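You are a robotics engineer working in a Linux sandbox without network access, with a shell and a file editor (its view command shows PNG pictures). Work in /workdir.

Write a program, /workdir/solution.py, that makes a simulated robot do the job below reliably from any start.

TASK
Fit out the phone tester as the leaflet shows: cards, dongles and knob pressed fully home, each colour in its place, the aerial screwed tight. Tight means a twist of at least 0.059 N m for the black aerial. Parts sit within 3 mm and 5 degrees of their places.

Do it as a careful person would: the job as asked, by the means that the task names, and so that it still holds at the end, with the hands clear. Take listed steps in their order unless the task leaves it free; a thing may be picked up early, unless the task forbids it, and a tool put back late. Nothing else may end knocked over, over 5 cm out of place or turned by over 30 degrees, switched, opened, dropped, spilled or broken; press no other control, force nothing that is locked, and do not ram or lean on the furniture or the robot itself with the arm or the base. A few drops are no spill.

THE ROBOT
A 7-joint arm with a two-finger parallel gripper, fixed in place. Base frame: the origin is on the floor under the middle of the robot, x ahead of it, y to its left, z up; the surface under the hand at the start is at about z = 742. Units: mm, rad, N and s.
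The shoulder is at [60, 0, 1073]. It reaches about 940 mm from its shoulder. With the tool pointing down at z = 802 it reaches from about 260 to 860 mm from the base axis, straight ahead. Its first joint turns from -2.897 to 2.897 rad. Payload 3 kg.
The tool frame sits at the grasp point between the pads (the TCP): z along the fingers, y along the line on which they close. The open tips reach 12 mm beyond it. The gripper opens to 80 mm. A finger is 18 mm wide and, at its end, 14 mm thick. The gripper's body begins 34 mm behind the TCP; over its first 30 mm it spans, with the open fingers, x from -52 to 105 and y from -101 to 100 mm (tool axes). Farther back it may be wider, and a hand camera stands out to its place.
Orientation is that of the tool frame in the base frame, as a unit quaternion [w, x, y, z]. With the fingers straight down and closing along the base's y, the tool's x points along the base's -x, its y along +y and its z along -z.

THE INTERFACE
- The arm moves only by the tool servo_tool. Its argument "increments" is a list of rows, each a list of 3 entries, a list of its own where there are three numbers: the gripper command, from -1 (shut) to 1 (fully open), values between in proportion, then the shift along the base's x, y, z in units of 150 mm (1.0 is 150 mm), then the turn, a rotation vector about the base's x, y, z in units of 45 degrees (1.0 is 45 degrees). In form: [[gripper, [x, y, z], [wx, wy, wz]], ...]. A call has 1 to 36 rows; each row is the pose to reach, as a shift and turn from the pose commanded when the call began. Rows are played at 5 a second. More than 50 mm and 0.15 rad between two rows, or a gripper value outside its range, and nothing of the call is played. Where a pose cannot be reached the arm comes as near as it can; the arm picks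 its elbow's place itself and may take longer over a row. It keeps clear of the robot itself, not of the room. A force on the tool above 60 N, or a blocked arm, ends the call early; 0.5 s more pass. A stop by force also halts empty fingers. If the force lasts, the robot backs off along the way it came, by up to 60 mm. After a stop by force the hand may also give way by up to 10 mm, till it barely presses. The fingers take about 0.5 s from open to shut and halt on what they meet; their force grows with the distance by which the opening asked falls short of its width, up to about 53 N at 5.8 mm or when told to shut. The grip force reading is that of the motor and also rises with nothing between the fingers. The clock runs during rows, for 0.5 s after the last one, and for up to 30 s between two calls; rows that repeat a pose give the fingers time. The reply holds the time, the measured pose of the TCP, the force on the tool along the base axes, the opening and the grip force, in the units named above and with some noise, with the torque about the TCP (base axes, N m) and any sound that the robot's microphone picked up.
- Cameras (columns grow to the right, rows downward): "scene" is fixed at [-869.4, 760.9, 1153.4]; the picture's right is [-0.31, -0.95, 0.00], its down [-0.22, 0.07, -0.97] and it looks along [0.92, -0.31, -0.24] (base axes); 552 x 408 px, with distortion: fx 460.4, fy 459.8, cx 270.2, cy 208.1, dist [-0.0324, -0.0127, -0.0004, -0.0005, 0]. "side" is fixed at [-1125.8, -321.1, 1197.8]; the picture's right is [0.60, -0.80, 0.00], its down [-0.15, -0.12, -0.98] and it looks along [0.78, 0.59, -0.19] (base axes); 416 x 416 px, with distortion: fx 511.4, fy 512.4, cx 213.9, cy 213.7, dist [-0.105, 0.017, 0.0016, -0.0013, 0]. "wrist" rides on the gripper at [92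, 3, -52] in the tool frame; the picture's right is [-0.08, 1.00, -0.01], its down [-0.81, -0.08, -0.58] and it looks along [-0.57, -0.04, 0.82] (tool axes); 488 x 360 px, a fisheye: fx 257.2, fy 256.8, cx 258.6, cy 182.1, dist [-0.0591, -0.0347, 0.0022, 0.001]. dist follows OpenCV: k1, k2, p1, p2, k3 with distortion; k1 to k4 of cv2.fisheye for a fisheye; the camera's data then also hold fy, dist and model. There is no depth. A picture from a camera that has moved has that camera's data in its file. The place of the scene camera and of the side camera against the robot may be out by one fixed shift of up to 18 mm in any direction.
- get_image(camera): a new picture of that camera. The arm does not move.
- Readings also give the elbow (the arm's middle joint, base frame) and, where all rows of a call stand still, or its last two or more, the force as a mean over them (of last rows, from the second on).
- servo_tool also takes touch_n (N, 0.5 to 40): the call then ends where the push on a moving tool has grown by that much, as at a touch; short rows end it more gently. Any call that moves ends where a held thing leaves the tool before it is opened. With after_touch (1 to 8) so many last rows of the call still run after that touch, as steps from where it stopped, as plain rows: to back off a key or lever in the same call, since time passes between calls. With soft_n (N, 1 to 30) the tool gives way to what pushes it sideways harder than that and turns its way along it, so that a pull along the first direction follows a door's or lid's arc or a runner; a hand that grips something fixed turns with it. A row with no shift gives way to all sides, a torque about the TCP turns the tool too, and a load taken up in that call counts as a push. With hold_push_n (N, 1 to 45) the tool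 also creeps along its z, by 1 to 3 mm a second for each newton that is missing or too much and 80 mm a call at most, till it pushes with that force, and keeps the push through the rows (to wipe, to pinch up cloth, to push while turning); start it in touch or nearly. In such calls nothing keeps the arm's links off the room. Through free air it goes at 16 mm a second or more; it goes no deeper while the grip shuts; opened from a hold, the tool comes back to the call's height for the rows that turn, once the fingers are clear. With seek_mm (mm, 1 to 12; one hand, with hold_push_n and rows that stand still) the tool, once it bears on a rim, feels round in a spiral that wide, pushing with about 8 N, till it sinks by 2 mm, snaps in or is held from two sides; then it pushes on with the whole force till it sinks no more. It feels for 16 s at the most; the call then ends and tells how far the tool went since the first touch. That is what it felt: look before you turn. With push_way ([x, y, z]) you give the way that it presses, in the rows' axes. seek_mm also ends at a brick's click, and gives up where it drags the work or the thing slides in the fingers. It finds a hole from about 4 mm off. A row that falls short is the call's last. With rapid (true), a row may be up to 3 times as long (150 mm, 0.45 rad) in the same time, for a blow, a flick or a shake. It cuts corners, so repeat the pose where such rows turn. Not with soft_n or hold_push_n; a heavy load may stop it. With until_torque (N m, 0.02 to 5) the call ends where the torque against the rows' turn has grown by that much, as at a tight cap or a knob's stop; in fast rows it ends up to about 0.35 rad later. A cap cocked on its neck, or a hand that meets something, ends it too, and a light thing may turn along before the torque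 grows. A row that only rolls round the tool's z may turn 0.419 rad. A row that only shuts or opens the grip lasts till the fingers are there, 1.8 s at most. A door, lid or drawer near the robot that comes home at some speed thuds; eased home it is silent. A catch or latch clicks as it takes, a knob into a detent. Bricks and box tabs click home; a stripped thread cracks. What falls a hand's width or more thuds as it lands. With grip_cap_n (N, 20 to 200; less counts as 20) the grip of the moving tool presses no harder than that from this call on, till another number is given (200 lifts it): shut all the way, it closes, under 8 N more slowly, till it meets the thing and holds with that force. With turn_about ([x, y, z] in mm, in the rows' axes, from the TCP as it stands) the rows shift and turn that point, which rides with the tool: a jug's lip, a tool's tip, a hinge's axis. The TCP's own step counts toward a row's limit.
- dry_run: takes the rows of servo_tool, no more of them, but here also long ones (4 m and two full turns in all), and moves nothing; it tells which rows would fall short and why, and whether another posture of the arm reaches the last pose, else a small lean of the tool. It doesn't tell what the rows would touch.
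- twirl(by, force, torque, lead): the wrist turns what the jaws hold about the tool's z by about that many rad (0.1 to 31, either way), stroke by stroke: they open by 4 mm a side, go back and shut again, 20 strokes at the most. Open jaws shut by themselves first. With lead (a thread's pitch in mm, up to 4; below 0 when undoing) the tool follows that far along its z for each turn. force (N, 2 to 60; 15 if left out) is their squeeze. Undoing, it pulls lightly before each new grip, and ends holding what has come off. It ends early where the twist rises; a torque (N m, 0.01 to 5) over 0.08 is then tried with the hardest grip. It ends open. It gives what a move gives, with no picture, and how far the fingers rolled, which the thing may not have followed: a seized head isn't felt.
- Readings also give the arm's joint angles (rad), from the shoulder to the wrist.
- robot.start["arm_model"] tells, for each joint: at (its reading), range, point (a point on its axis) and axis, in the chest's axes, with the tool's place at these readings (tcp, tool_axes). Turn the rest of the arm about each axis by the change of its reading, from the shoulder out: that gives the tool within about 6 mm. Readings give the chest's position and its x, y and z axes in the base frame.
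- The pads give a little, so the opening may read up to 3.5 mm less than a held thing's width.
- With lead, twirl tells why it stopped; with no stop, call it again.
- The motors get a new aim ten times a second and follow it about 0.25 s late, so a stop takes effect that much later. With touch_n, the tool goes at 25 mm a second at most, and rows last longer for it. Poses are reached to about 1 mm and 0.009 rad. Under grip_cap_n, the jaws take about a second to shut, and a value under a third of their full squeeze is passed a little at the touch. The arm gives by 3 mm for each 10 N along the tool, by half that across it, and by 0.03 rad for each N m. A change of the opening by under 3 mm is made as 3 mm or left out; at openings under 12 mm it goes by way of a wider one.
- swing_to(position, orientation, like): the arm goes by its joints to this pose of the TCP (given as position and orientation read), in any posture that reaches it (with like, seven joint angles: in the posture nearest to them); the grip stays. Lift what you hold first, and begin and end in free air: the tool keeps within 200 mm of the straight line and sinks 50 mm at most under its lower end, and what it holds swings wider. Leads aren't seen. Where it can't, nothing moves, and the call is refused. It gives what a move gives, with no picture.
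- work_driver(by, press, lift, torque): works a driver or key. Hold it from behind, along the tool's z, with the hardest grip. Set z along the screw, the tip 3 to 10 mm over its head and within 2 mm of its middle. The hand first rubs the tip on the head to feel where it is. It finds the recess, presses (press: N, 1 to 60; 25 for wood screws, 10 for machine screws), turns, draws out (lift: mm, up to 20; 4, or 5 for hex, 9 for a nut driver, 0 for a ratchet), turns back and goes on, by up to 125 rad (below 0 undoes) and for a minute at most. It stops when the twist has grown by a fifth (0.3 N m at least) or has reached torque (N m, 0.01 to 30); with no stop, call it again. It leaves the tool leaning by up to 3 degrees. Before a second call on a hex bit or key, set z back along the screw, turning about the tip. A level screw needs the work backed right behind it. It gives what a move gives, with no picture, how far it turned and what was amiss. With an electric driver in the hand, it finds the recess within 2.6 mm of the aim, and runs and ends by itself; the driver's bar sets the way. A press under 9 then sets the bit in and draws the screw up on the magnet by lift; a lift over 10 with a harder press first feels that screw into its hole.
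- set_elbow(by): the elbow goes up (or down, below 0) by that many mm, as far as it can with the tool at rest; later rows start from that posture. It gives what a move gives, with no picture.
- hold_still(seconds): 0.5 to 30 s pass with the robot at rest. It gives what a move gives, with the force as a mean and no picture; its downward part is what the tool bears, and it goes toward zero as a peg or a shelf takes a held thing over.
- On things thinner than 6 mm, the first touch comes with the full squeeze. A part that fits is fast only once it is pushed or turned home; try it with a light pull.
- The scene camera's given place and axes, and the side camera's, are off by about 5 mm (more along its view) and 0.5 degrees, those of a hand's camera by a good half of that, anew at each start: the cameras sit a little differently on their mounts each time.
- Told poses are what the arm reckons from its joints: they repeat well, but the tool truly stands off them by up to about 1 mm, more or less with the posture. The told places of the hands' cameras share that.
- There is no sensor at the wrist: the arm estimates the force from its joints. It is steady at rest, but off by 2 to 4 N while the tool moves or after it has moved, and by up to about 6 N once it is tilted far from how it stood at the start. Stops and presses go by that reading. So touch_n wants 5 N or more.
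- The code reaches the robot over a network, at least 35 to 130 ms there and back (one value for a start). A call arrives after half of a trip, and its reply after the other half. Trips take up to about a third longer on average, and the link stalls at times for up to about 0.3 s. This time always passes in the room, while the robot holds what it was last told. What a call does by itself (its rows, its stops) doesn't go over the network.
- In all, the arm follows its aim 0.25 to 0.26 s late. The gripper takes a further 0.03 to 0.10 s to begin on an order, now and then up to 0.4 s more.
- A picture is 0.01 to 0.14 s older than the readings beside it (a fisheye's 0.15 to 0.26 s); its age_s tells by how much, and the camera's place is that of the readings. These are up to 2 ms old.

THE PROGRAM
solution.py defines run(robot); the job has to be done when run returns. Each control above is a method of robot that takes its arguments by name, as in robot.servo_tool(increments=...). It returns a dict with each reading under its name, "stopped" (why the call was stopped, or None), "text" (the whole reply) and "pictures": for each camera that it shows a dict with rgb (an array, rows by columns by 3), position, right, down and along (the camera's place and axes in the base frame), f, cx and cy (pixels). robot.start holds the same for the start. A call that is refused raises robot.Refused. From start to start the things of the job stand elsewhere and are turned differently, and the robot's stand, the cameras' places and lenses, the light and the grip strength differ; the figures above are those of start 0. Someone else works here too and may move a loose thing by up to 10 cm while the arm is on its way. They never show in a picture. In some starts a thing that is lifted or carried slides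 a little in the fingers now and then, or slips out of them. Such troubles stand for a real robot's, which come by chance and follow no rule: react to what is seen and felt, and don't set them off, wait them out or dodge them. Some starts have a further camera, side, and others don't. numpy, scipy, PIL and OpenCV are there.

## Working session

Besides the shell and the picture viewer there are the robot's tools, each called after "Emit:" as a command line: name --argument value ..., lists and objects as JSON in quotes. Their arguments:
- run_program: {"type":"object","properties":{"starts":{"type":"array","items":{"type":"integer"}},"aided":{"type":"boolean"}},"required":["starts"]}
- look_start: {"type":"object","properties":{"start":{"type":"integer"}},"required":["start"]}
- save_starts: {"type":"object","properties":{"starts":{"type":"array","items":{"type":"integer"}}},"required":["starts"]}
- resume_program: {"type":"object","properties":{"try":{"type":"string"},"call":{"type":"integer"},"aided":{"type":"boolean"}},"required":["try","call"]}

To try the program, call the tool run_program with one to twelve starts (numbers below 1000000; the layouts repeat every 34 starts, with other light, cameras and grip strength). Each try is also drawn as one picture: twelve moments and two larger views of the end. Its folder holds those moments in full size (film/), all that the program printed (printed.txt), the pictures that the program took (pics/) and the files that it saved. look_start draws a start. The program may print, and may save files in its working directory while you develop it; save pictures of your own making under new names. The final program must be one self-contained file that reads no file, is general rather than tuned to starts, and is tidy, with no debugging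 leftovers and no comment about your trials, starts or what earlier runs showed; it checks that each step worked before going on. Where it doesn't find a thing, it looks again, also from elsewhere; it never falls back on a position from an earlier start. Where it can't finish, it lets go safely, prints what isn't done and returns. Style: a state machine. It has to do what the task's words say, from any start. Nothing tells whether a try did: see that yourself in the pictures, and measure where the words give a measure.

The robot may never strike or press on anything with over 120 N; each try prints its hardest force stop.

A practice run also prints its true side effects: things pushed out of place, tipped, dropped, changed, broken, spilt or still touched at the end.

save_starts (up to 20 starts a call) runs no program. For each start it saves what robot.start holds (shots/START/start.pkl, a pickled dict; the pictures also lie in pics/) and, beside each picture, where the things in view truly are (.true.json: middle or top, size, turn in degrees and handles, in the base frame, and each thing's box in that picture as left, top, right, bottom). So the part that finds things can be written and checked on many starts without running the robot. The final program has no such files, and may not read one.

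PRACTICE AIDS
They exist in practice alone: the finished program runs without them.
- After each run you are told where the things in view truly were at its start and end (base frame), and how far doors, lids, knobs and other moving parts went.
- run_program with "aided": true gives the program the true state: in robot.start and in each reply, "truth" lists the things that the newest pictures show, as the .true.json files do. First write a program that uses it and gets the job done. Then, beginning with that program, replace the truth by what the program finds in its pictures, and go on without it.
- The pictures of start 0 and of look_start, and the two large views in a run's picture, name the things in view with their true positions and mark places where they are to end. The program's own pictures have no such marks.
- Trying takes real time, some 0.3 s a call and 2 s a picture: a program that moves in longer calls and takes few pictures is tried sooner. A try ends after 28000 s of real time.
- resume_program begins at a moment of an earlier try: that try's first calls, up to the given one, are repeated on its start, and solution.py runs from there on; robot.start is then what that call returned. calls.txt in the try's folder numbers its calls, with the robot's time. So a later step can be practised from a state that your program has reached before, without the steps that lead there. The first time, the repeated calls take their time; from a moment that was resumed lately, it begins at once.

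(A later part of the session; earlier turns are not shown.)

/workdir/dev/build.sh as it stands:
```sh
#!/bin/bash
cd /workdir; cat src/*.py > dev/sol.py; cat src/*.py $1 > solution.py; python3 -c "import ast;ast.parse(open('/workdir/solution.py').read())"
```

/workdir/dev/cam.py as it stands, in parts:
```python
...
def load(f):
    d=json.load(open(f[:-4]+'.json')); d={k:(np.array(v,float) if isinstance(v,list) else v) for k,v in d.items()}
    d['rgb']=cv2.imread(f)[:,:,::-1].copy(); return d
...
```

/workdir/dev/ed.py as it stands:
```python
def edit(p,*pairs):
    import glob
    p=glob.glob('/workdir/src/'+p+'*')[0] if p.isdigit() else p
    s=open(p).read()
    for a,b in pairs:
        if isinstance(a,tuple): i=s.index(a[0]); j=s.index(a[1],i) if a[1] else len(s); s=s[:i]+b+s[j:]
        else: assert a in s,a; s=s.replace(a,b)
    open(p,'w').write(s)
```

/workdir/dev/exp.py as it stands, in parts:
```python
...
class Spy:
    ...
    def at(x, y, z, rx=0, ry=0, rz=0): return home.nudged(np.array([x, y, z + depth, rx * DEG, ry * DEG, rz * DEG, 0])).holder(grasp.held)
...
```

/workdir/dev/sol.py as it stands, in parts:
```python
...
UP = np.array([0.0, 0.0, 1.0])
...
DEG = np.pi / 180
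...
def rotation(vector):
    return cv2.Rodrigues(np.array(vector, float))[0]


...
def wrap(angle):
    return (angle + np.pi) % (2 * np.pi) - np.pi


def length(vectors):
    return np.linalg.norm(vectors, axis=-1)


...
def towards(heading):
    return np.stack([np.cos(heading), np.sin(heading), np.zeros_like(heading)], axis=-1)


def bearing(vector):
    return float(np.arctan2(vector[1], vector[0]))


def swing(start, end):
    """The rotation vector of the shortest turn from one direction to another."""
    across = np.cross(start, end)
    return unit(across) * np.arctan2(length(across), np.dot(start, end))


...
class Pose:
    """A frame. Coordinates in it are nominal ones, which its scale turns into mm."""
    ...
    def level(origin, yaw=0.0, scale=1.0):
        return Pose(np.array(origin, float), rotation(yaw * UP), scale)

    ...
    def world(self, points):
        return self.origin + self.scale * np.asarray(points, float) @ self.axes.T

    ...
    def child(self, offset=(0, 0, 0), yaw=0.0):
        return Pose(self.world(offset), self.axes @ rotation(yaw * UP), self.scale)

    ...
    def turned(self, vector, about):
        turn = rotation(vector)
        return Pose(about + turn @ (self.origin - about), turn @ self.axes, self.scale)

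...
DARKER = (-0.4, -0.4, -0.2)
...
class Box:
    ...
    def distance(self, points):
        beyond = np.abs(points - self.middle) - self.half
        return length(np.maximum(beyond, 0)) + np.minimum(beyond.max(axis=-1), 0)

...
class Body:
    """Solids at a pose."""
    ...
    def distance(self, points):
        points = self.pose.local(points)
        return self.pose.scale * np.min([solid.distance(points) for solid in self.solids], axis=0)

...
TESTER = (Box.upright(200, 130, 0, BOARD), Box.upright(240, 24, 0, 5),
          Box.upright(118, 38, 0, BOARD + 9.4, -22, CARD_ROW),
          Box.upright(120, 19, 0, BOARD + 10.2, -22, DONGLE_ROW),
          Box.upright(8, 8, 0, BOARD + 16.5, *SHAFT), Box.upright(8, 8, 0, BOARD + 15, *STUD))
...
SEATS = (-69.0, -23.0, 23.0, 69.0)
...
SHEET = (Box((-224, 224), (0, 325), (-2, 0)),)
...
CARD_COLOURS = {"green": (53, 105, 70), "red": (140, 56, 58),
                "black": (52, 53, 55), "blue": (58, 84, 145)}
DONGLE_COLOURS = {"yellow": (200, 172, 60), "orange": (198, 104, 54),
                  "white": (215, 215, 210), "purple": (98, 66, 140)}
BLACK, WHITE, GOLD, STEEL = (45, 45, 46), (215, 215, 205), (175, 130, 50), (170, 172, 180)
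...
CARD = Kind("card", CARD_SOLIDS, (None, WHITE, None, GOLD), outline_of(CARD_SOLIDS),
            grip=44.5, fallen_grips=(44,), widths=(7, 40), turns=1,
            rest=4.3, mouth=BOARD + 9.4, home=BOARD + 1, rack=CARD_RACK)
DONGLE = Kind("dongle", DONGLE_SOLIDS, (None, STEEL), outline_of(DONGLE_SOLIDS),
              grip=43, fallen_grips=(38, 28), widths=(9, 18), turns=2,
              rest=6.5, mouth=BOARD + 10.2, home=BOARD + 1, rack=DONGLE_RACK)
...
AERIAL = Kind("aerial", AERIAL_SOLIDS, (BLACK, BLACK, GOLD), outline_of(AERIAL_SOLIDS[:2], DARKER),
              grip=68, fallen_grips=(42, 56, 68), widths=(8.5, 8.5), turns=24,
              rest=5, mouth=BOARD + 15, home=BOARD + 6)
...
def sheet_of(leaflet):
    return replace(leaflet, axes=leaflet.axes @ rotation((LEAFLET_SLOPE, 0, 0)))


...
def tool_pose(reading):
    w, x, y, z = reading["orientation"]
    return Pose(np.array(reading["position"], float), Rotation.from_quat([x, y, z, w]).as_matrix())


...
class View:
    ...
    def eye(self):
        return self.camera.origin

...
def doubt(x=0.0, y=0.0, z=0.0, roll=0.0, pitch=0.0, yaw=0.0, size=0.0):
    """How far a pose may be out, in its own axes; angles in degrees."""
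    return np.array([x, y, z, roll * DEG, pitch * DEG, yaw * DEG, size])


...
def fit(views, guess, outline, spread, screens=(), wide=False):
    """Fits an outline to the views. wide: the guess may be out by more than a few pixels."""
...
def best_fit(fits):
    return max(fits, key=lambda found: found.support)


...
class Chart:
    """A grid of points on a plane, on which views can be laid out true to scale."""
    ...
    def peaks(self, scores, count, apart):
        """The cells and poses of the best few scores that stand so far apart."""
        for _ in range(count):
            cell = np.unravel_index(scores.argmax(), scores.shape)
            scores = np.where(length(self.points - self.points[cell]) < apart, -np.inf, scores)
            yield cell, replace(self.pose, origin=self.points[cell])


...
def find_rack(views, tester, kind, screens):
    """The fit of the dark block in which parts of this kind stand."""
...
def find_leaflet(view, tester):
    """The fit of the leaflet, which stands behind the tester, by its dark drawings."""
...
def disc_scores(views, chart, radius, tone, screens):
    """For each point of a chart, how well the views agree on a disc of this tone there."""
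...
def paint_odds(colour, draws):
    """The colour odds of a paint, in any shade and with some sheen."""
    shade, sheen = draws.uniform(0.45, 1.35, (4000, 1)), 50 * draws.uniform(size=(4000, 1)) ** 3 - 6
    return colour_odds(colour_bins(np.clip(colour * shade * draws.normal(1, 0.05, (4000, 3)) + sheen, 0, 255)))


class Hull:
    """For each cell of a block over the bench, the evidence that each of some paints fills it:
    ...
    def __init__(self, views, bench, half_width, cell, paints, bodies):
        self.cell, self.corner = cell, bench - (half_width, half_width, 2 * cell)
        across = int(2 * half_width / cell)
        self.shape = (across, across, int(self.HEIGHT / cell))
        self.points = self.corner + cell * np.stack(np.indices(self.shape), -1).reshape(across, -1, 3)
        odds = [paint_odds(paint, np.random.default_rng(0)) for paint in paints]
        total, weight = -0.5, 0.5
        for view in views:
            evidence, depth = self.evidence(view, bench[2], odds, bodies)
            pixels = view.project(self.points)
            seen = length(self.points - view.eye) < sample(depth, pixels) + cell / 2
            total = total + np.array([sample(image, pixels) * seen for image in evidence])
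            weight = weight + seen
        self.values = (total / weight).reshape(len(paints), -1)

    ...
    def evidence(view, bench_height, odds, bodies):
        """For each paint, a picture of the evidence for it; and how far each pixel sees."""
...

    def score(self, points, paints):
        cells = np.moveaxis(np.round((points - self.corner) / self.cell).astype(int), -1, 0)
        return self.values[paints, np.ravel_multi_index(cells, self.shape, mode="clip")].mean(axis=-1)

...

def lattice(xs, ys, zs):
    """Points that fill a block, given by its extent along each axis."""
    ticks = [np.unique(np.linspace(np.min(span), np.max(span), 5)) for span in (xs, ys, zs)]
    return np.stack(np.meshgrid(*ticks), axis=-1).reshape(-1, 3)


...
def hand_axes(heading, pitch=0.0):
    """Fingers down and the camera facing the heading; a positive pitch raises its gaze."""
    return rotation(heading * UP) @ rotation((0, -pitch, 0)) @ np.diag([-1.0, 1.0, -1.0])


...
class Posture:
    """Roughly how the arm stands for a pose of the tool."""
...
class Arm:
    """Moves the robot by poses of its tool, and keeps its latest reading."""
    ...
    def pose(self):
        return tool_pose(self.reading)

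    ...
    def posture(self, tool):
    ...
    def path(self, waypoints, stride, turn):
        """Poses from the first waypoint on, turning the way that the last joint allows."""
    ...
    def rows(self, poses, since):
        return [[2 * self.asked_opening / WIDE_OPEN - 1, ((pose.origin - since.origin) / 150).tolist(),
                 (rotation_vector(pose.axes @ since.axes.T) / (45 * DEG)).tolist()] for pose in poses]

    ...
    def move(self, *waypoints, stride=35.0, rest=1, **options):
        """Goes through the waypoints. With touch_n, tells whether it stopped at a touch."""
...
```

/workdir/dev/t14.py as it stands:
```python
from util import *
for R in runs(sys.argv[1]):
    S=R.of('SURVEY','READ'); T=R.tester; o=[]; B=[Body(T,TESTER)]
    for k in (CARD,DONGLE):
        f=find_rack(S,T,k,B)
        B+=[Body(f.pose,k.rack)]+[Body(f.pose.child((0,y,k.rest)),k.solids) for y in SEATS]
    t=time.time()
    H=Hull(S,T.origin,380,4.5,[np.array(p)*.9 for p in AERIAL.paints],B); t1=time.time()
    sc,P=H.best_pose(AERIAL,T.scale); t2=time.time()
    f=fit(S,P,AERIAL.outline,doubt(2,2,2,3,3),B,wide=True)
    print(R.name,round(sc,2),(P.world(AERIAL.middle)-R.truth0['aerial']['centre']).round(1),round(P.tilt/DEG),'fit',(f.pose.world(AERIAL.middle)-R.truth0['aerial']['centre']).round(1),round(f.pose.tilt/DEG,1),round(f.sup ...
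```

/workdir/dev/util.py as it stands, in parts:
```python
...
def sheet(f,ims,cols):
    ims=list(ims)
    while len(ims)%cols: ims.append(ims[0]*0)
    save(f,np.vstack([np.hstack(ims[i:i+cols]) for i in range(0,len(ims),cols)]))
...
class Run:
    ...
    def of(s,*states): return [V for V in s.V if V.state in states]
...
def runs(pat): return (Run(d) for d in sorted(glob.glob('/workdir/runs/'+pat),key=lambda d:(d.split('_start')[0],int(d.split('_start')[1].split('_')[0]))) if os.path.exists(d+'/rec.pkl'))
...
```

```bash
cd /workdir/dev; cat > t15.py <<'E'
from util import *
R=next(runs(sys.argv[1]))
S=R.of('SURVEY','READ'); T=R.tester; o=[]; B=[Body(T,TESTER)]
for k in (CARD,DONGLE):
    f=find_rack(S,T,k,B)
    B+=[Body(f.pose,k.rack)]
ims=[]
for V in (S[0],S[2]):
  for paint in (BLACK,CARD_COLOURS['blue'],DONGLE_COLOURS['white']):
    ev,d=Hull.evidence(V,T.origin[2],[paint_odds(np.array(paint)*np.array([.95,.88,.88]),np.random.default_rng(0))],B)
    im=cv2.applyColorMap(((ev[0]+2.5)/4*255).astype(np.uint8),cv2.COLORMAP_JET)[::-1,::-1,::-1]*(d>0)[::-1,::-1,None]
    ims.append(im)
sheet('/workdir/v/a.png',ims,3)
E
python3 t15.py 016_start2
```

```text
(no output)
```

View /workdir/v/a.png

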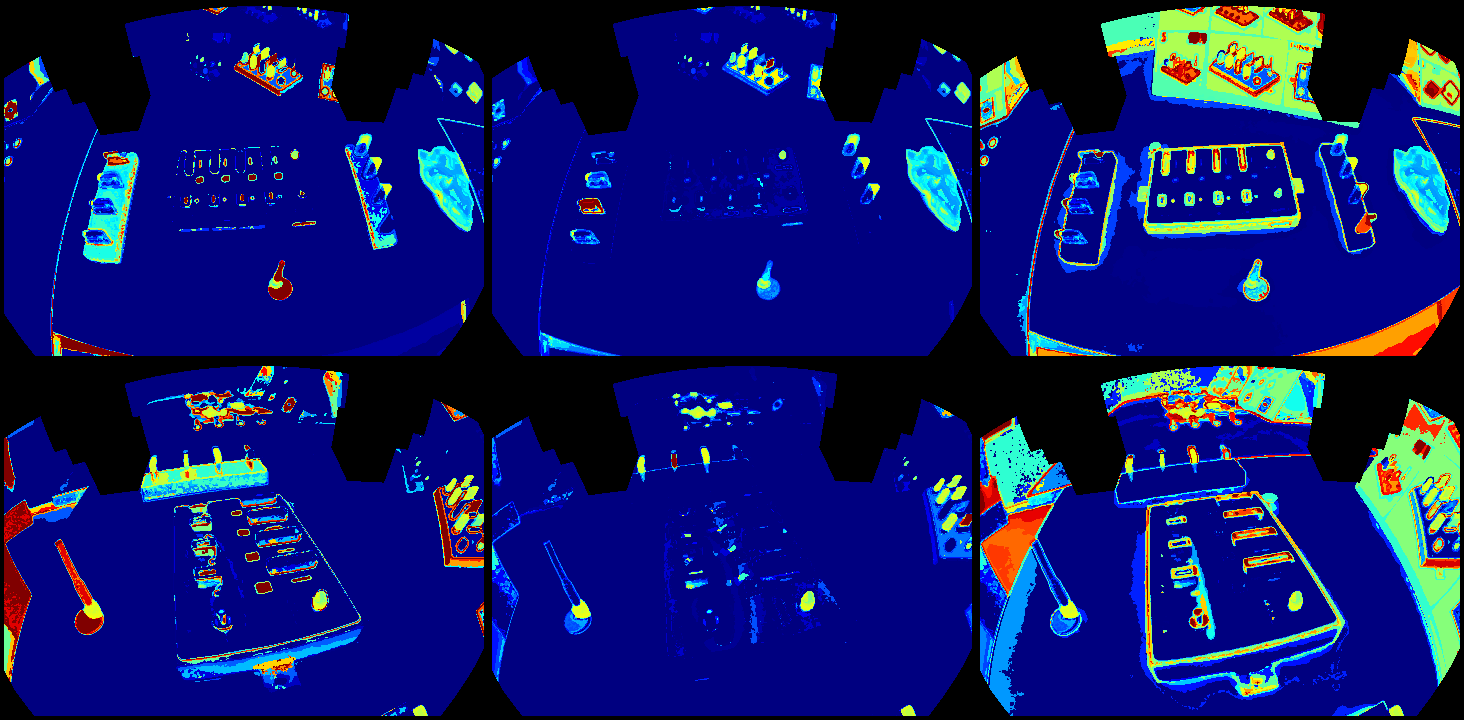

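```bash
cd /workdir/dev; python3 - <<'E'
from ed import edit
edit('40',("total, weight = -0.5, 0.5","total, weight = -2.0, 1.0"),
(("    def score(self, points, paints):","def lattice"),'''    def at(self, points, paints):
        cells = np.moveaxis(np.round((points - self.corner) / self.cell).astype(int), -1, 0)
        return self.values[paints, np.ravel_multi_index(cells, self.shape, mode="clip")]

    def best_pose(self, kind, size):
        """The best score and pose for a part whose solids have the paints, by breeding poses.
        It scores by the evidence within it, less that for its first paint round about it."""
        draws = np.random.default_rng(0)
        inside = [solid.middle + solid.half * draws.uniform(-0.85, 0.85, (int(3 * length(solid.half)), 3))
                  for solid in kind.solids]
        paints = np.repeat(np.arange(len(inside)), [len(some) for some in inside])
        around = kind.middle + draws.uniform(-50, 50, (4000, 3))
        around = around[np.abs(Body(Pose.level((0, 0, 0)), kind.solids).distance(around) - 3 - self.cell) < 2]
        inside, around = (size * (points - kind.middle) for points in (np.vstack(inside), around[:60]))
        block = self.values[0].reshape(self.shape)
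        likely = np.argsort((gaussian_filter(block, 12 / self.cell) / 2 - gaussian_filter(block, 1)).ravel())
        middles, turns = self.points.reshape(-1, 3)[likely[:1500]], Rotation.random(1500, random_state=0)
        for shake, keep in zip(np.geomspace(8, 0.3, 12), np.geomspace(800, 20, 12).astype(int)):
            parents = draws.integers(len(middles), size=6000)
            flips = np.eye(12, 3)[draws.integers(12, size=6000)] * np.pi
            middles = middles[parents] + draws.normal(0, shake, (6000, 3))
            turns = (turns[parents] * Rotation.from_rotvec(flips)
                     * Rotation.from_rotvec(draws.normal(0, shake / 20, (6000, 3))))
            axes = turns.inv().as_matrix()
            scores = (self.at(middles[:, None] + inside @ axes, paints).mean(axis=1)
                      - np.maximum(self.at(middles[:, None] + around @ axes, 0) + 1, 0).mean(axis=1))
            best = np.argsort(-scores)[:keep]
            middles, turns = middles[best], turns[best]
        return scores.max(), Pose(middles[0], turns[0].as_matrix(), size).child(-kind.middle)


'''))
E
./build.sh dev/tail.py; python3 t14.py '016_*'
```

```text
016_start0 -0.03 [176.  378.8 -18.3] 119 fit [176.3 377.7 -19. ] 122.0 0.36 5.8 0.6
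016_start1 0.1 [ 0.3 -0.7 -2.6] 1 fit [-0.3 -1.   2.9] 0.6 0.64 5.7 0.6
016_start2 -0.13 [206.4 278.3   7.6] 108 fit [211.3 281.6  13.4] 102.5 0.58 6.2 0.7
016_start3 0.12 [-0.5  0.7 -2.3] 2 fit [0.  0.7 0.5] 0.5 0.88 5.8 0.6
016_start4 0.12 [238.8 252.9  -2.6] 69 fit [240.9 250.9  -9. ] 69.4 0.76 6.0 0.7
016_start5 0.09 [-0.2  0.9 -2.6] 1 fit [-0.2  0.1  3.2] 0.1 0.82 6.0 0.7
016_start7 0.25 [-0.4 -0.7 -3.1] 2 fit [-0.   0.4  2.2] 0.3 0.85 5.8 0.7
016_start9 0.36 [ 0.3 -1.1 -3.7] 1 fit [ 0.1 -0.3 -1.1] 0.5 0.88 6.3 0.8
016_start13 0.16 [-1.6 -0.7 -3.7] 2 fit [0.4 0.1 2.2] 0.0 0.83 6.5 0.7
016_start20 0.33 [-0.  -0.4 -1.2] 2 fit [ 0.5 -0.   2.8] 0.3 0.89 7.0 0.8
016_start22 -0.11 [ -4.8 330.9 -19.2] 50 fit [ -1.3 333.4 -13.4] 49.8 0.53 6.3 0.7
016_start23 -0.06 [170.7 270.9   4. ] 118 fit [171.6 270.6  14.5] 118.7 0.62 6.4 0.8
```

```bash
cd /workdir/dev; cat > t14.py <<'E'
from util import *
def find_aerial2(views, tester, screens):
    charts = [Chart(tester.child(height * UP), 400, 280, 2.5) for height in (25, 40, 55, 70)]
    scores = sum(disc_scores(views, chart, 4.5, DARKER, screens) for chart in charts)
    return [fit(views, rough.child((AERIAL.rest - 25) * UP), AERIAL.outline, doubt(2, 2),
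                        screens, wide=True) for _, rough in charts[0].peaks(scores, 8, 15)]
for R in runs(sys.argv[1]):
    S=R.of('SURVEY','READ'); T=R.tester; o=[]; B=[Body(T,TESTER)]
    L=best_fit(find_leaflet(V,T) for V in (R.V[0],S[0]))
    if L.support>.7: B+=[Body(sheet_of(L.pose),SHEET)]
    for k in (CARD,DONGLE):
        f=find_rack(S,T,k,B)
        B+=[Body(f.pose,k.rack)]+[Body(f.pose.child((0,y,k.rest)),k.solids) for y in SEATS]
    t=time.time()
    H=Hull(S,T.origin,380,4.5,[np.array(p)*.9 for p in AERIAL.paints],B); t1=time.time()
    sc,P=H.best_pose(AERIAL,T.scale); t2=time.time()
    f=fit(S,P,AERIAL.outline,doubt(2,2,2,3,3),B,wide=True); c=R.truth0['aerial']['centre']
    print(R.name,round(L.support,2),round(sc,2),(P.world(AERIAL.middle)-c).round(1),round(P.tilt/DEG),round(f.support,2),[(round(length(g.pose.world(AERIAL.middle)-c)),round(g.support,2)) for g in find_aerial2(S,T,B)][:4],flush=True)
E
python3 t14.py '016_*' | sed 's/np.float64//g'
```

```text
016_start0 0.84 -0.35 [-42.8 342.8  62.8] 17 0.29 [(2, (0.81)), (407, (0.0)), (602, (0.01)), (471, 0.0)]
016_start1 0.96 0.07 [ 0.3 -0.5 -2.8] 1 0.64 [(1, (0.61)), (407, (0.08)), (436, (0.12)), (421, (0.04))]
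016_start2 0.9 -0.13 [-0.7 -2.5 -5.6] 3 0.63 [(2, (0.64)), (496, (0.05)), (515, (0.02)), (493, (0.03))]
016_start3 0.96 0.1 [ 0.7  0.3 -4.5] 2 0.89 [(1, (0.87)), (516, (0.07)), (358, (0.0)), (176, (0.12))]
016_start4 0.98 -0.14 [247.4 280.2  41.3] 87 0.27 [(1, (0.72)), (381, (0.0)), (594, (0.0)), (446, (0.02))]
016_start5 0.91 0.06 [-0.2  0.9 -2.5] 2 0.8 [(1, (0.78)), (465, 0.0), (615, (0.0)), (552, (0.06))]
016_start7 0.94 0.18 [-0.5 -0.5 -4.8] 4 0.84 [(1, (0.84)), (590, (0.0)), (429, (0.0)), (426, (0.0))]
016_start9 0.94 0.36 [ 0.2 -0.9 -4.8] 1 0.89 [(2, (0.87)), (606, (0.01)), (364, (0.42)), (458, (0.02))]
016_start13 0.95 0.12 [-1.5 -0.9 -6.8] 2 0.83 [(1, (0.86)), (516, (0.12)), (371, (0.23)), (523, (0.06))]
016_start20 0.97 0.27 [ 1.3 -0.2 -3.7] 2 0.88 [(0, (0.85)), (442, (0.01)), (603, (0.0)), (446, (0.0))]
016_start22 0.95 -0.16 [-35.  341.   -5.4] 67 0.33 [(1, (0.73)), (492, (0.01)), (328, (0.36)), (428, (0.0))]
016_start23 0.96 -0.1 [ 0.9 -1.1 -7.7] 2 0.81 [(1, (0.81)), (465, 0.0), (471, 0.0), (478, 0.0)]
```

```bash
cd /workdir; grep -h "SCREW" runs/016_start2/log.txt runs/015_start8/log.txt | cut -c1-330; grep -h -i "twirl" runs/0{09,10,11,12,13}_*/printed.txt | cut -c1-330 | head; grep -h -B2 "left the tool" runs/01[67]*/log.txt | cut -c1-200
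```

```text
284 SCREW aerial get_i
285 SCREW aerial servo  t 386.9 [71.1 34.5 95.6]  F [-0.1  1.8 -0.8] w 18.6 q7 -2.42/-2.43  
286 SCREW aerial servo  t 388.0 [70.8 34.4 96.6]  F [ 0.1  1.5 -0.6] w 18.6 q7 -2.42/-2.42  
287 SCREW aerial twirl {'by': 10.471975511965978, 'force': 30, 'torque': 0.09, 'lead': 0.7} t 421.5 [70.1 34.8 96.3]  F [ 0.4  0.9 -1. ] w 14.6 q7 1.65/1.78  {'fingers rolled': 10.472, 'strokes': 4}
288 SCREW aerial servo  t 428.4 [71.6 35.1 96.7]  F [ 0.8  0.1 -1. ] w 17.8 q7 -2.26/-2.42  
289 SCREW aerial servo  t 429.6 [70.7 34.3 95.8]  F [ 0.3  0.3 -0.3] w 17.8 q7 -2.25/-2.42  
290 SCREW aerial twirl {'by': 10.471975511965978, 'force': 30, 'torque': 0.09, 'lead': 0.7} t 461.9 [70.4 34.6 95.3]  F [ 0.7  0.1 -0.2] w 14.6 q7 1.68/1.78  {'fingers rolled': 10.472, 'strokes': 4}
291 SCREW aerial servo  t 468.8 [70.9 34.6 95.8]  F [ 0.8 -0.4  0.6] w 17.8 q7 -2.23/-2.42  
292 SCREW aerial servo  t 470.0 [71.  34.6 96.9]  F [ 0.2 -0.2  0. ] w 17.8 q7 -2.23/-2.42  
293 SCREW aerial twirl {'by': 10.471975511965978, 'force': 30, 'torque': 0.09, 'lead': 0.7} t 487.8 [69.8 34.6 96.6]  F [ 0.1  1.1 -0.3] w 14.6 q7 0.53/0.54 the twist at the wrist rose to the torque asked for {'fingers rolled': 3.787, 'strokes': 3}
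294 SCREW aerial servo  t 488.9 [69.8 34.6 96.6]  F [ 0.   1.  -0.3] w 29.7 q7 0.53/0.54  
295 SCREW aerial servo  t 490.5 [ 69.7  34.9 131.2]  F [-0.1  0.5 -1.1] w 29.7 q7 0.53/0.54  
296 SCREW aerial get_i
282 SCREW aerial get_i
283 SCREW aerial servo  t 374.6 [ 76.1  36.9 102.8]  F [-1.   0.4  0.1] w 18.3 q7 -2.35/-2.47  
284 SCREW aerial servo  t 375.7 [ 76.1  37.  102.9]  F [-0.9  0.3  0.2] w 18.3 q7 -2.34/-2.47  
285 SCREW aerial twirl {'by': 10.471975511965978, 'force': 30, 'torque': 0.09, 'lead': 0.7} t 405.5 [ 76.1  37.5 102.1]  F [-1.1  0.3  0.7] w 15.4 q7 1.68/1.74  {'fingers rolled': 10.472, 'strokes': 4}
286 SCREW aerial servo  t 412.6 [ 76.2  37.  103. ]  F [-0.8  0.1  1.4] w 18.3 q7 -2.24/-2.46  
287 SCREW aerial twirl {'by': 10.471975511965978, 'force': 30, 'torque': 0.09, 'lead': 0.7} t 442.4 [ 76.4  37.1 102.3]  F [-0.3  0.9  1. ] w 15.4 q7 1.69/1.72  {'fingers rolled': 10.472, 'strokes': 4}
288 SCREW aerial servo  t 449.3 [ 76.3  37.1 103.3]  F [-1.3  0.8  1.5] w 18.3 q7 -2.22/-2.46  
289 SCREW aerial servo  t 450.6 [ 75.5  37.1 102.9]  F [-1.3  0.1  1.2] w 18.3 q7 -2.22/-2.46  
290 SCREW aerial twirl {'by': 10.471975511965978, 'force': 30, 'torque': 0.09, 'lead': 0.7} t 487.3 [ 76.3  36.9 102.9]  F [-1.2 -0.1  0.5] w 15.4 q7 -0.85/-1.01 the twist at the wrist rose to the torque asked for {'fingers rolled': 8.604, 'strokes': 5}
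291 SCREW aerial servo  t 488.4 [ 76.3  36.9 102.9]  F [-1.2 -0.1  0.5] w 30.2 q7 -0.85/-1.01  
292 SCREW aerial servo  t 490.0 [ 75.8  37.  138.2]  F [-1.1  0.3  0.2] w 30.2 q7 -0.85/-1.01  
293 SCREW aerial get_i
151 PICK yellow dongle servo  t 210.6 [179.4  55.7  52.6]  F [-0.2  1.4  0.2] w 19.5 q7 -0.69/-0.66  
152 PICK yellow dongle servo  t 212.4 [179.9  56.7  87.4] foot[262.4  93.3  11.5] F [0.1 2.2 0.2] w 19.5 q7 -0.69/-0.67  
154 INSERT yellow dongle servo  t 213.9 [150.6  45.2 146.6] foot[234.   80.5  70.7] F [-2.4  2.4  1. ] w 0.0 q7 -0.83/-0.85 stopped in row 4: the held thing left the tool; the commanded pose is now th
--
  File "solution.py", line 872, in move
    raise Setback(f"the arm was stopped: {stopped}")
<run_path>.Setback: the arm was stopped: stopped in row 4: the held thing left the tool; the commanded pose is now the measured one
--
298 PICK aerial servo  t 416.1 [  34.8 -140.4   73.9]  F [-0.5 -0.5  0.9] w 8.2 q7 -0.59/-0.75  
299 PICK aerial servo  t 417.8 [  35.3 -139.4  109.9] foot[ -40.3 -176.5    7.3] F [ 0.1 -0.2 -3.2] w 8.2 q7 -0.62/-0.75  
301 INSERT aerial servo  t 419.9 [ 54.2 -54.5 144.9] foot[-21.6 -91.5  42.3] F [-0.5 -2.3 -0.5] w 0.0 q7 -1.05/-1.21 stopped in row 6: the held thing left the tool; the commanded pose is now the measu
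--
  File "solution.py", line 872, in move
    raise Setback(f"the arm was stopped: {stopped}")
<run_path>.Setback: the arm was stopped: stopped in row 6: the held thing left the tool; the commanded pose is now the measured one
--
138 PICK blue card servo  t 222.9 [-190.9   51.4   47.5]  F [1.1 0.1 0.9] w 7.2 q7 1.22/1.36  
139 PICK blue card servo  t 224.6 [-189.6   50.6   83.6] foot[-222.5   19.7   12.1] F [-0.3  0.2  0.7] w 7.2 q7 1.23/1.37  
141 INSERT blue card servo  t 227.1 [-86.1  41.6 143.2] foot[-119.    10.9   71.7] F [0.8 0.5 0.5] w 0.0 q7 0.42/0.49 stopped in row 8: the held thing left the tool; the commanded pose is now the meas
--
  File "solution.py", line 872, in move
    raise Setback(f"the arm was stopped: {stopped}")
<run_path>.Setback: the arm was stopped: stopped in row 8: the held thing left the tool; the commanded pose is now the measured one
```

```bash
cd /workdir
cat > dev/exp2.py <<'E'


def run(robot):
    import pickle
    arm = Arm(robot); P0 = arm.pose; az = bearing(P0.origin - arm.shoulder); out = []
    for r, h in ((520, 250), (660, 300)):
        spot = arm.shoulder + r * towards(az); spot[2] = 742 + h
        for off in (-100, -70, -45, -20, 0, 20, 45, 70, 100):
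            heading = az + off * DEG + np.pi
            for pitch in (0, -45, -70):
                goal = Pose(spot, hand_axes(heading if pitch else az, pitch * DEG))
                poses = arm.path([arm.pose, goal], 150, .6)
                d = robot.dry_run(increments=arm.rows(poses, arm.pose))
                if 'would fall short' in d: out.append((r, off, pitch, None, d['text'][:300])); continue
                try: arm.move(goal, stride=45)
                except Setback as e: out.append((r, off, pitch, None, str(e))); continue
                out.append((r, off, pitch, {k: v for k, v in arm.reading.items() if k not in ('pictures', 'truth')}, ''))
    pickle.dump((robot.start, out), open('post.pkl', 'wb'))
E
cd dev; python3 - <<'E'
from ed import edit
edit('50',('''        middle = np.mean(self.robot.start["arm_model"]["range"][6])
        return Posture(span, wrap(np.arctan2(outward @ y, -outward @ x) - middle),''','''        middle = np.mean(self.robot.start["arm_model"]["range"][6])
        return Posture(span, wrap(bearing(flange) - bearing(rotation(swing(z, -UP)) @ -x) - middle),'''))
E
./build.sh dev/exp2.py
```

```text
(no output)
```

Emit:
run_program --starts '[2]' --aided true

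```text
start 2: the program ran to its end; ended at 127 s after 87 calls; force stops 0; side effects: none; picture: runs/018_start2/film.png
truly, at the start (base frame, mm): green test card middle [469.0, 408.0, 765.0], turned 52.0 degrees; red test card middle [524.0, 477.0, 765.0], turned 52.0 degrees; black test card middle [551.0, 512.0, 765.0], turned -128.0 degrees; blue test card middle [497.0, 443.0, 765.0], turned 52.0 degrees; yellow dongle middle [842.0, 282.0, 768.0], turned -128.0 degrees; orange dongle middle [814.0, 248.0, 768.0], turned 52.0 degrees; white dongle middle [760.0, 179.0, 768.0], turned 52.0 degrees; purple dongle middle [787.0, 213.0, 768.0], turned -128.0 degrees; black aerial middle [613.0, 236.0, 780.0], turned -35.0 degrees; silver knob middle [644.0, 480.0, 745.0], turned -33.0 degrees; press base middle [103.0, 863.0, 766.0], turned -25.0 degrees
truly, at the end (base frame, mm): green test card middle [469.0, 408.0, 765.0], turned 52.0 degrees; red test card middle [524.0, 477.0, 765.0], turned 52.0 degrees; black test card middle [551.0, 512.0, 765.0], turned -128.0 degrees; blue test card middle [497.0, 443.0, 765.0], turned 52.0 degrees; yellow dongle middle [842.0, 282.0, 768.0], turned -128.0 degrees; orange dongle middle [814.0, 248.0, 768.0], turned 52.0 degrees; white dongle middle [760.0, 179.0, 768.0], turned 52.0 degrees; purple dongle middle [787.0, 213.0, 768.0], turned -128.0 degrees; black aerial middle [613.0, 236.0, 780.0], turned -35.0 degrees; silver knob middle [644.0, 480.0, 745.0], turned -33.0 degrees; press base middle [103.0, 863.0, 766.0], turned -25.0 degrees
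```

```bash
cd /workdir/dev; cat > t16.py <<'E'
from util import *
st,out=pickle.load(open('../runs/018_start2/post.pkl','rb')); M=st['arm_model']
print({k:np.round(v,2).tolist() if not isinstance(v,(str,dict)) else v for k,v in M.items()})
class R: start=st
arm=Arm(R)
def fk(q):
    P=Pose(np.array(st['chest position']),np.eye(3)); o=[]
    for i in range(7):
        p=P.world(M['point'][i]); a=P.axes@M['axis'][i]; o.append((p,a)); P=P.turned(a*(q[i]-M['at'][i]),p)
    return o
for r,off,pitch,d,e in out:
    if not d: print(r,off,pitch,e[:200]); continue
    if pitch==0 and off not in(-70,100): continue
    T=tool_pose(d); po=arm.posture(T); J=fk(d['joint angles'])
    print(r,off,pitch,np.array(d['joint angles']),'roll %.2f'%(po.roll-.785),'wrist dz',round(J[5][0][2]-T.origin[2]),'model',round(po.forearm.origin[2]-T.origin[2]),'elbow dz',round(d['elbow'][2]-T.origin[2]))
E
python3 t16.py
```

```text
Traceback (most recent call last):
  File "/workdir/dev/t16.py", line 3, in <module>
    print({k:np.round(v,2).tolist() if not isinstance(v,(str,dict)) else v for k,v in M.items()})
             ~~~~~~~~^^^^^
numpy._core._exceptions._UFuncOutputCastingError: Cannot cast ufunc 'multiply' output from dtype('float64') to dtype('bool') with casting rule 'same_kind'
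```

```bash
cd /workdir/dev; sed -i 's/^print({k:np.*/print(M)/' t16.py; python3 t16.py
```

```text
{'at': [1.35403, -0.01257, 0.01606, 2.29755, 0.00052, 0.85818, 1.37043], 'range': [[-2.86234, 2.86234], [-1.72788, 1.72788], [-2.86234, 2.86234], [0.10472, 3.03687], [-2.86234, 2.86234], [-0.57596, 3.12414], [-3.64774, 2.07694]], 'point': [[60.0, 0.0, 0.0], [60.0, 0.0, 0.0], [59.2, -3.9, 316.0], [75.6, 77.0, 317.0], [144.3, 414.3, 127.8], [144.3, 414.3, 127.8], [161.8, 500.3, 20.7]], 'axis': [[0.0, 0.0, 1.0], [-0.9766, 0.215, 0.0], [-0.0027, -0.0122, 0.9999], [-0.9799, 0.1994, -0.0002], [0.1508, 0.7404, -0.655], [-0.9799, 0.1997, 0.0002], [-0.0005, -0.0015, -1.0]], 'slides': [False, False, False, False, False, False, False], 'tcp': [161.7, 500.2, -79.3], 'tool_axes': [[-1.0, 0.0006, 0.0005], [0.0006, 1.0, -0.0015], [-0.0005, -0.0015, -1.0]]}
520 -100 -45 [ 1.49  0.19  0.12  2.08 -0.75  1.33 -0.8 ] roll -1.14 wrist dz 190 model 190 elbow dz 375
520 -100 -70 [ 1.61  0.38  0.12  1.96 -0.99  1.7  -0.66] roll -1.06 wrist dz 136 model 129 elbow dz 343
520 -70 0 [ 1.31  0.01  0.05  2.27  0.    0.85 -0.  ] roll -0.00 wrist dz 207 model 207 elbow dz 397
520 -70 -45 [ 1.37  0.03  0.2   2.34 -1.04  0.96 -1.01] roll -1.63 wrist dz 179 model 180 elbow dz 395
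520 -70 -70 [ 1.56  0.14  0.15  2.32 -1.37  1.31 -0.7 ] roll -1.53 wrist dz 135 model 129 elbow dz 382
520 -45 -45 [ 1.27 -0.07  0.17  2.48 -1.33  0.57 -1.16] roll -2.11 wrist dz 171 model 175 elbow dz 402
520 -45 -70 [ 1.32 -0.02  0.27  2.52 -1.81  0.96 -0.66] roll -2.02 wrist dz 137 model 133 elbow dz 398
520 -20 -45 [ 1.03 -0.07  0.24  2.48 -1.79  0.17 -1.16] roll -2.67 wrist dz 171 model 177 elbow dz 402
520 -20 -70 [ 1.13 -0.09  0.31  2.58 -2.47  0.64 -0.39] roll -2.59 wrist dz 147 model 143 elbow dz 402
520 0 -45 [ 1.14 -0.02  0.22  2.73 -0.02 -0.35 -3.12] roll -3.14 wrist dz 84 model 209 elbow dz 400
520 0 -70 would fall short: row 1 (row 1: joint 6 at its end (1 is at the shoulder); short by 2.0 mm and 0.297 rad; no clear posture reaches the last pose from here; it does with the tool turned by [0.017, 0.08
520 20 -45 [ 2.78 -0.38 -1.49  2.71 -0.04 -0.23 -3.66] roll -3.62 wrist dz 93 model 176 elbow dz 377
520 20 -70 would fall short: row 1 (row 1: joint 1, 7 at its end (1 is at the shoulder); short by 1.0 mm and 0.349 rad; another posture of the arm reaches the last pose)
520 45 0 would fall short: row 6 (row 6: joint 1, 2, 7 at its end (1 is at the shoulder); short by 1.0 mm and 1.972 rad; another posture of the arm reaches the last pose)
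520 45 -45 would fall short: row 6, 7, 8, 9, 10 (row 6: joint 1, 7 at its end (1 is at the shoulder); short by 2.0 mm and 1.99 rad; another posture of the arm reaches the last pose)
520 45 -70 would fall short: row 6, 7, 8, 9, 10, 11 (row 6: joint 1, 7 at its end (1 is at the shoulder); short by 2.0 mm and 2.758 rad; another posture of the arm reaches the last pose)
520 70 0 would fall short: row 6 (row 6: joint 1, 2, 7 at its end (1 is at the shoulder); short by 1.0 mm and 1.972 rad; another posture of the arm reaches the last pose)
520 70 -45 would fall short: row 6, 7, 8, 9, 10 (row 6: joint 7 at its end (1 is at the shoulder); short by 0.0 mm and 1.902 rad; another posture of the arm reaches the last pose)
520 70 -70 would fall short: row 6, 7, 8, 9, 10 (row 6: joint 1, 7 at its end (1 is at the shoulder); short by 1.0 mm and 2.601 rad; another posture of the arm reaches the last pose)
520 100 0 would fall short: row 6 (row 6: joint 1, 2, 7 at its end (1 is at the shoulder); short by 1.0 mm and 1.972 rad; another posture of the arm reaches the last pose)
520 100 -45 would fall short: row 6, 7, 8, 9 (row 6: joint 2, 7 at its end (1 is at the shoulder); short by 2.0 mm and 2.059 rad; another posture of the arm reaches the last pose)
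520 100 -70 would fall short: row 6, 7, 8, 9, 10 (row 6: joint 1, 7 at its end (1 is at the shoulder); short by 2.0 mm and 2.618 rad; another posture of the arm reaches the last pose)
660 -100 0 would fall short: row 6 (row 6: joint 2, 7 at its end (1 is at the shoulder); short by 9.0 mm and 2.059 rad; another posture of the arm reaches the last pose)
660 -100 -45 [ 2.18  0.7  -0.84  1.48 -0.26  1.36 -1.26] roll -1.19 wrist dz 167 model 180 elbow dz 237
660 -100 -70 [ 2.25  0.91 -0.9   1.39 -0.5   1.52 -1.19] roll -1.13 wrist dz 100 model 113 elbow dz 186
660 -70 0 [ 2.1   0.53 -0.89  1.62  0.43  1.2  -0.26] roll -0.00 wrist dz 208 model 207 elbow dz 277
660 -70 -45 [ 2.34  0.48 -0.93  1.85 -0.51  0.87 -1.47] roll -1.70 wrist dz 154 model 169 elbow dz 288
660 -70 -70 [ 2.29  0.51 -0.78  1.86 -1.07  1.04 -1.03] roll -1.62 wrist dz 113 model 114 elbow dz 277
660 -45 -45 [ 2.    0.25 -0.6   2.04 -0.93  0.55 -1.54] roll -2.17 wrist dz 149 model 158 elbow dz 322
660 -45 -70 [ 2.23  0.31 -0.77  2.07 -1.61  0.7  -0.87] roll -2.10 wrist dz 125 model 120 elbow dz 313
660 -20 -45 [ 1.88  0.22 -0.59  2.13 -1.    0.13 -1.86] roll -2.69 wrist dz 128 model 142 elbow dz 325
660 -20 -70 [ 2.06  0.24 -0.7   2.07 -2.35  0.37 -0.48] roll -2.66 wrist dz 145 model 135 elbow dz 322
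660 0 -45 [ 1.31  0.19  0.04  2.25 -0.15 -0.08 -3.02] roll -3.14 wrist dz 86 model 85 elbow dz 325
660 0 -70 [-0.01  0.96  1.45  2.15 -2.64  0.59 -1.34] roll -3.13 wrist dz 88 model 152 elbow dz 204
660 20 -45 [-0.02  1.39  1.62  2.08 -1.72  0.79 -2.66] roll -3.59 wrist dz 90 model 142 elbow dz 94
660 20 -70 [-0.06  1.48  1.51  2.08 -2.35  0.39 -2.25] roll -3.62 wrist dz 20 model 135 elbow dz 53
660 45 0 would fall short: row 7 (row 7: joint 2, 7 at its end (1 is at the shoulder); short by 2.0 mm and 2.199 rad; another posture of the arm reaches the last pose)
660 45 -45 would fall short: row 6, 7, 9, 10, 11 (row 6: joint 5, 7 at its end (1 is at the shoulder); short by 1.0 mm and 0.436 rad; another posture of the arm reaches the last pose)
660 45 -70 would fall short: row 6, 7 (row 6: joint 5, 7 at its end (1 is at the shoulder); short by 1.0 mm and 0.733 rad; another posture of the arm reaches the last pose)
660 70 0 would fall short: row 7 (row 7: joint 2, 7 at its end (1 is at the shoulder); short by 2.0 mm and 2.199 rad; another posture of the arm reaches the last pose)
660 70 -45 would fall short: row 6, 7, 8, 9, 10 (row 6: joint 5, 6 at its end (1 is at the shoulder); short by 2.0 mm and 0.838 rad; another posture of the arm reaches the last pose)
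660 70 -70 would fall short: row 6, 7, 8, 9, 10, 11 (row 6: joint 5, 7 at its end (1 is at the shoulder); short by 1.0 mm and 0.873 rad; another posture of the arm reaches the last pose)
660 100 0 would fall short: row 7 (row 7: joint 2, 7 at its end (1 is at the shoulder); short by 2.0 mm and 2.199 rad; another posture of the arm reaches the last pose)
660 100 -45 would fall short: row 6, 7, 8, 9, 10 (row 6: joint 5, 6 at its end (1 is at the shoulder); short by 2.0 mm and 1.676 rad; another posture of the arm reaches the last pose)
660 100 -70 would fall short: row 6, 7, 8, 9, 10 (row 6: joint 5, 6 at its end (1 is at the shoulder); short by 2.0 mm and 1.379 rad; another posture of the arm reaches the last pose)
```

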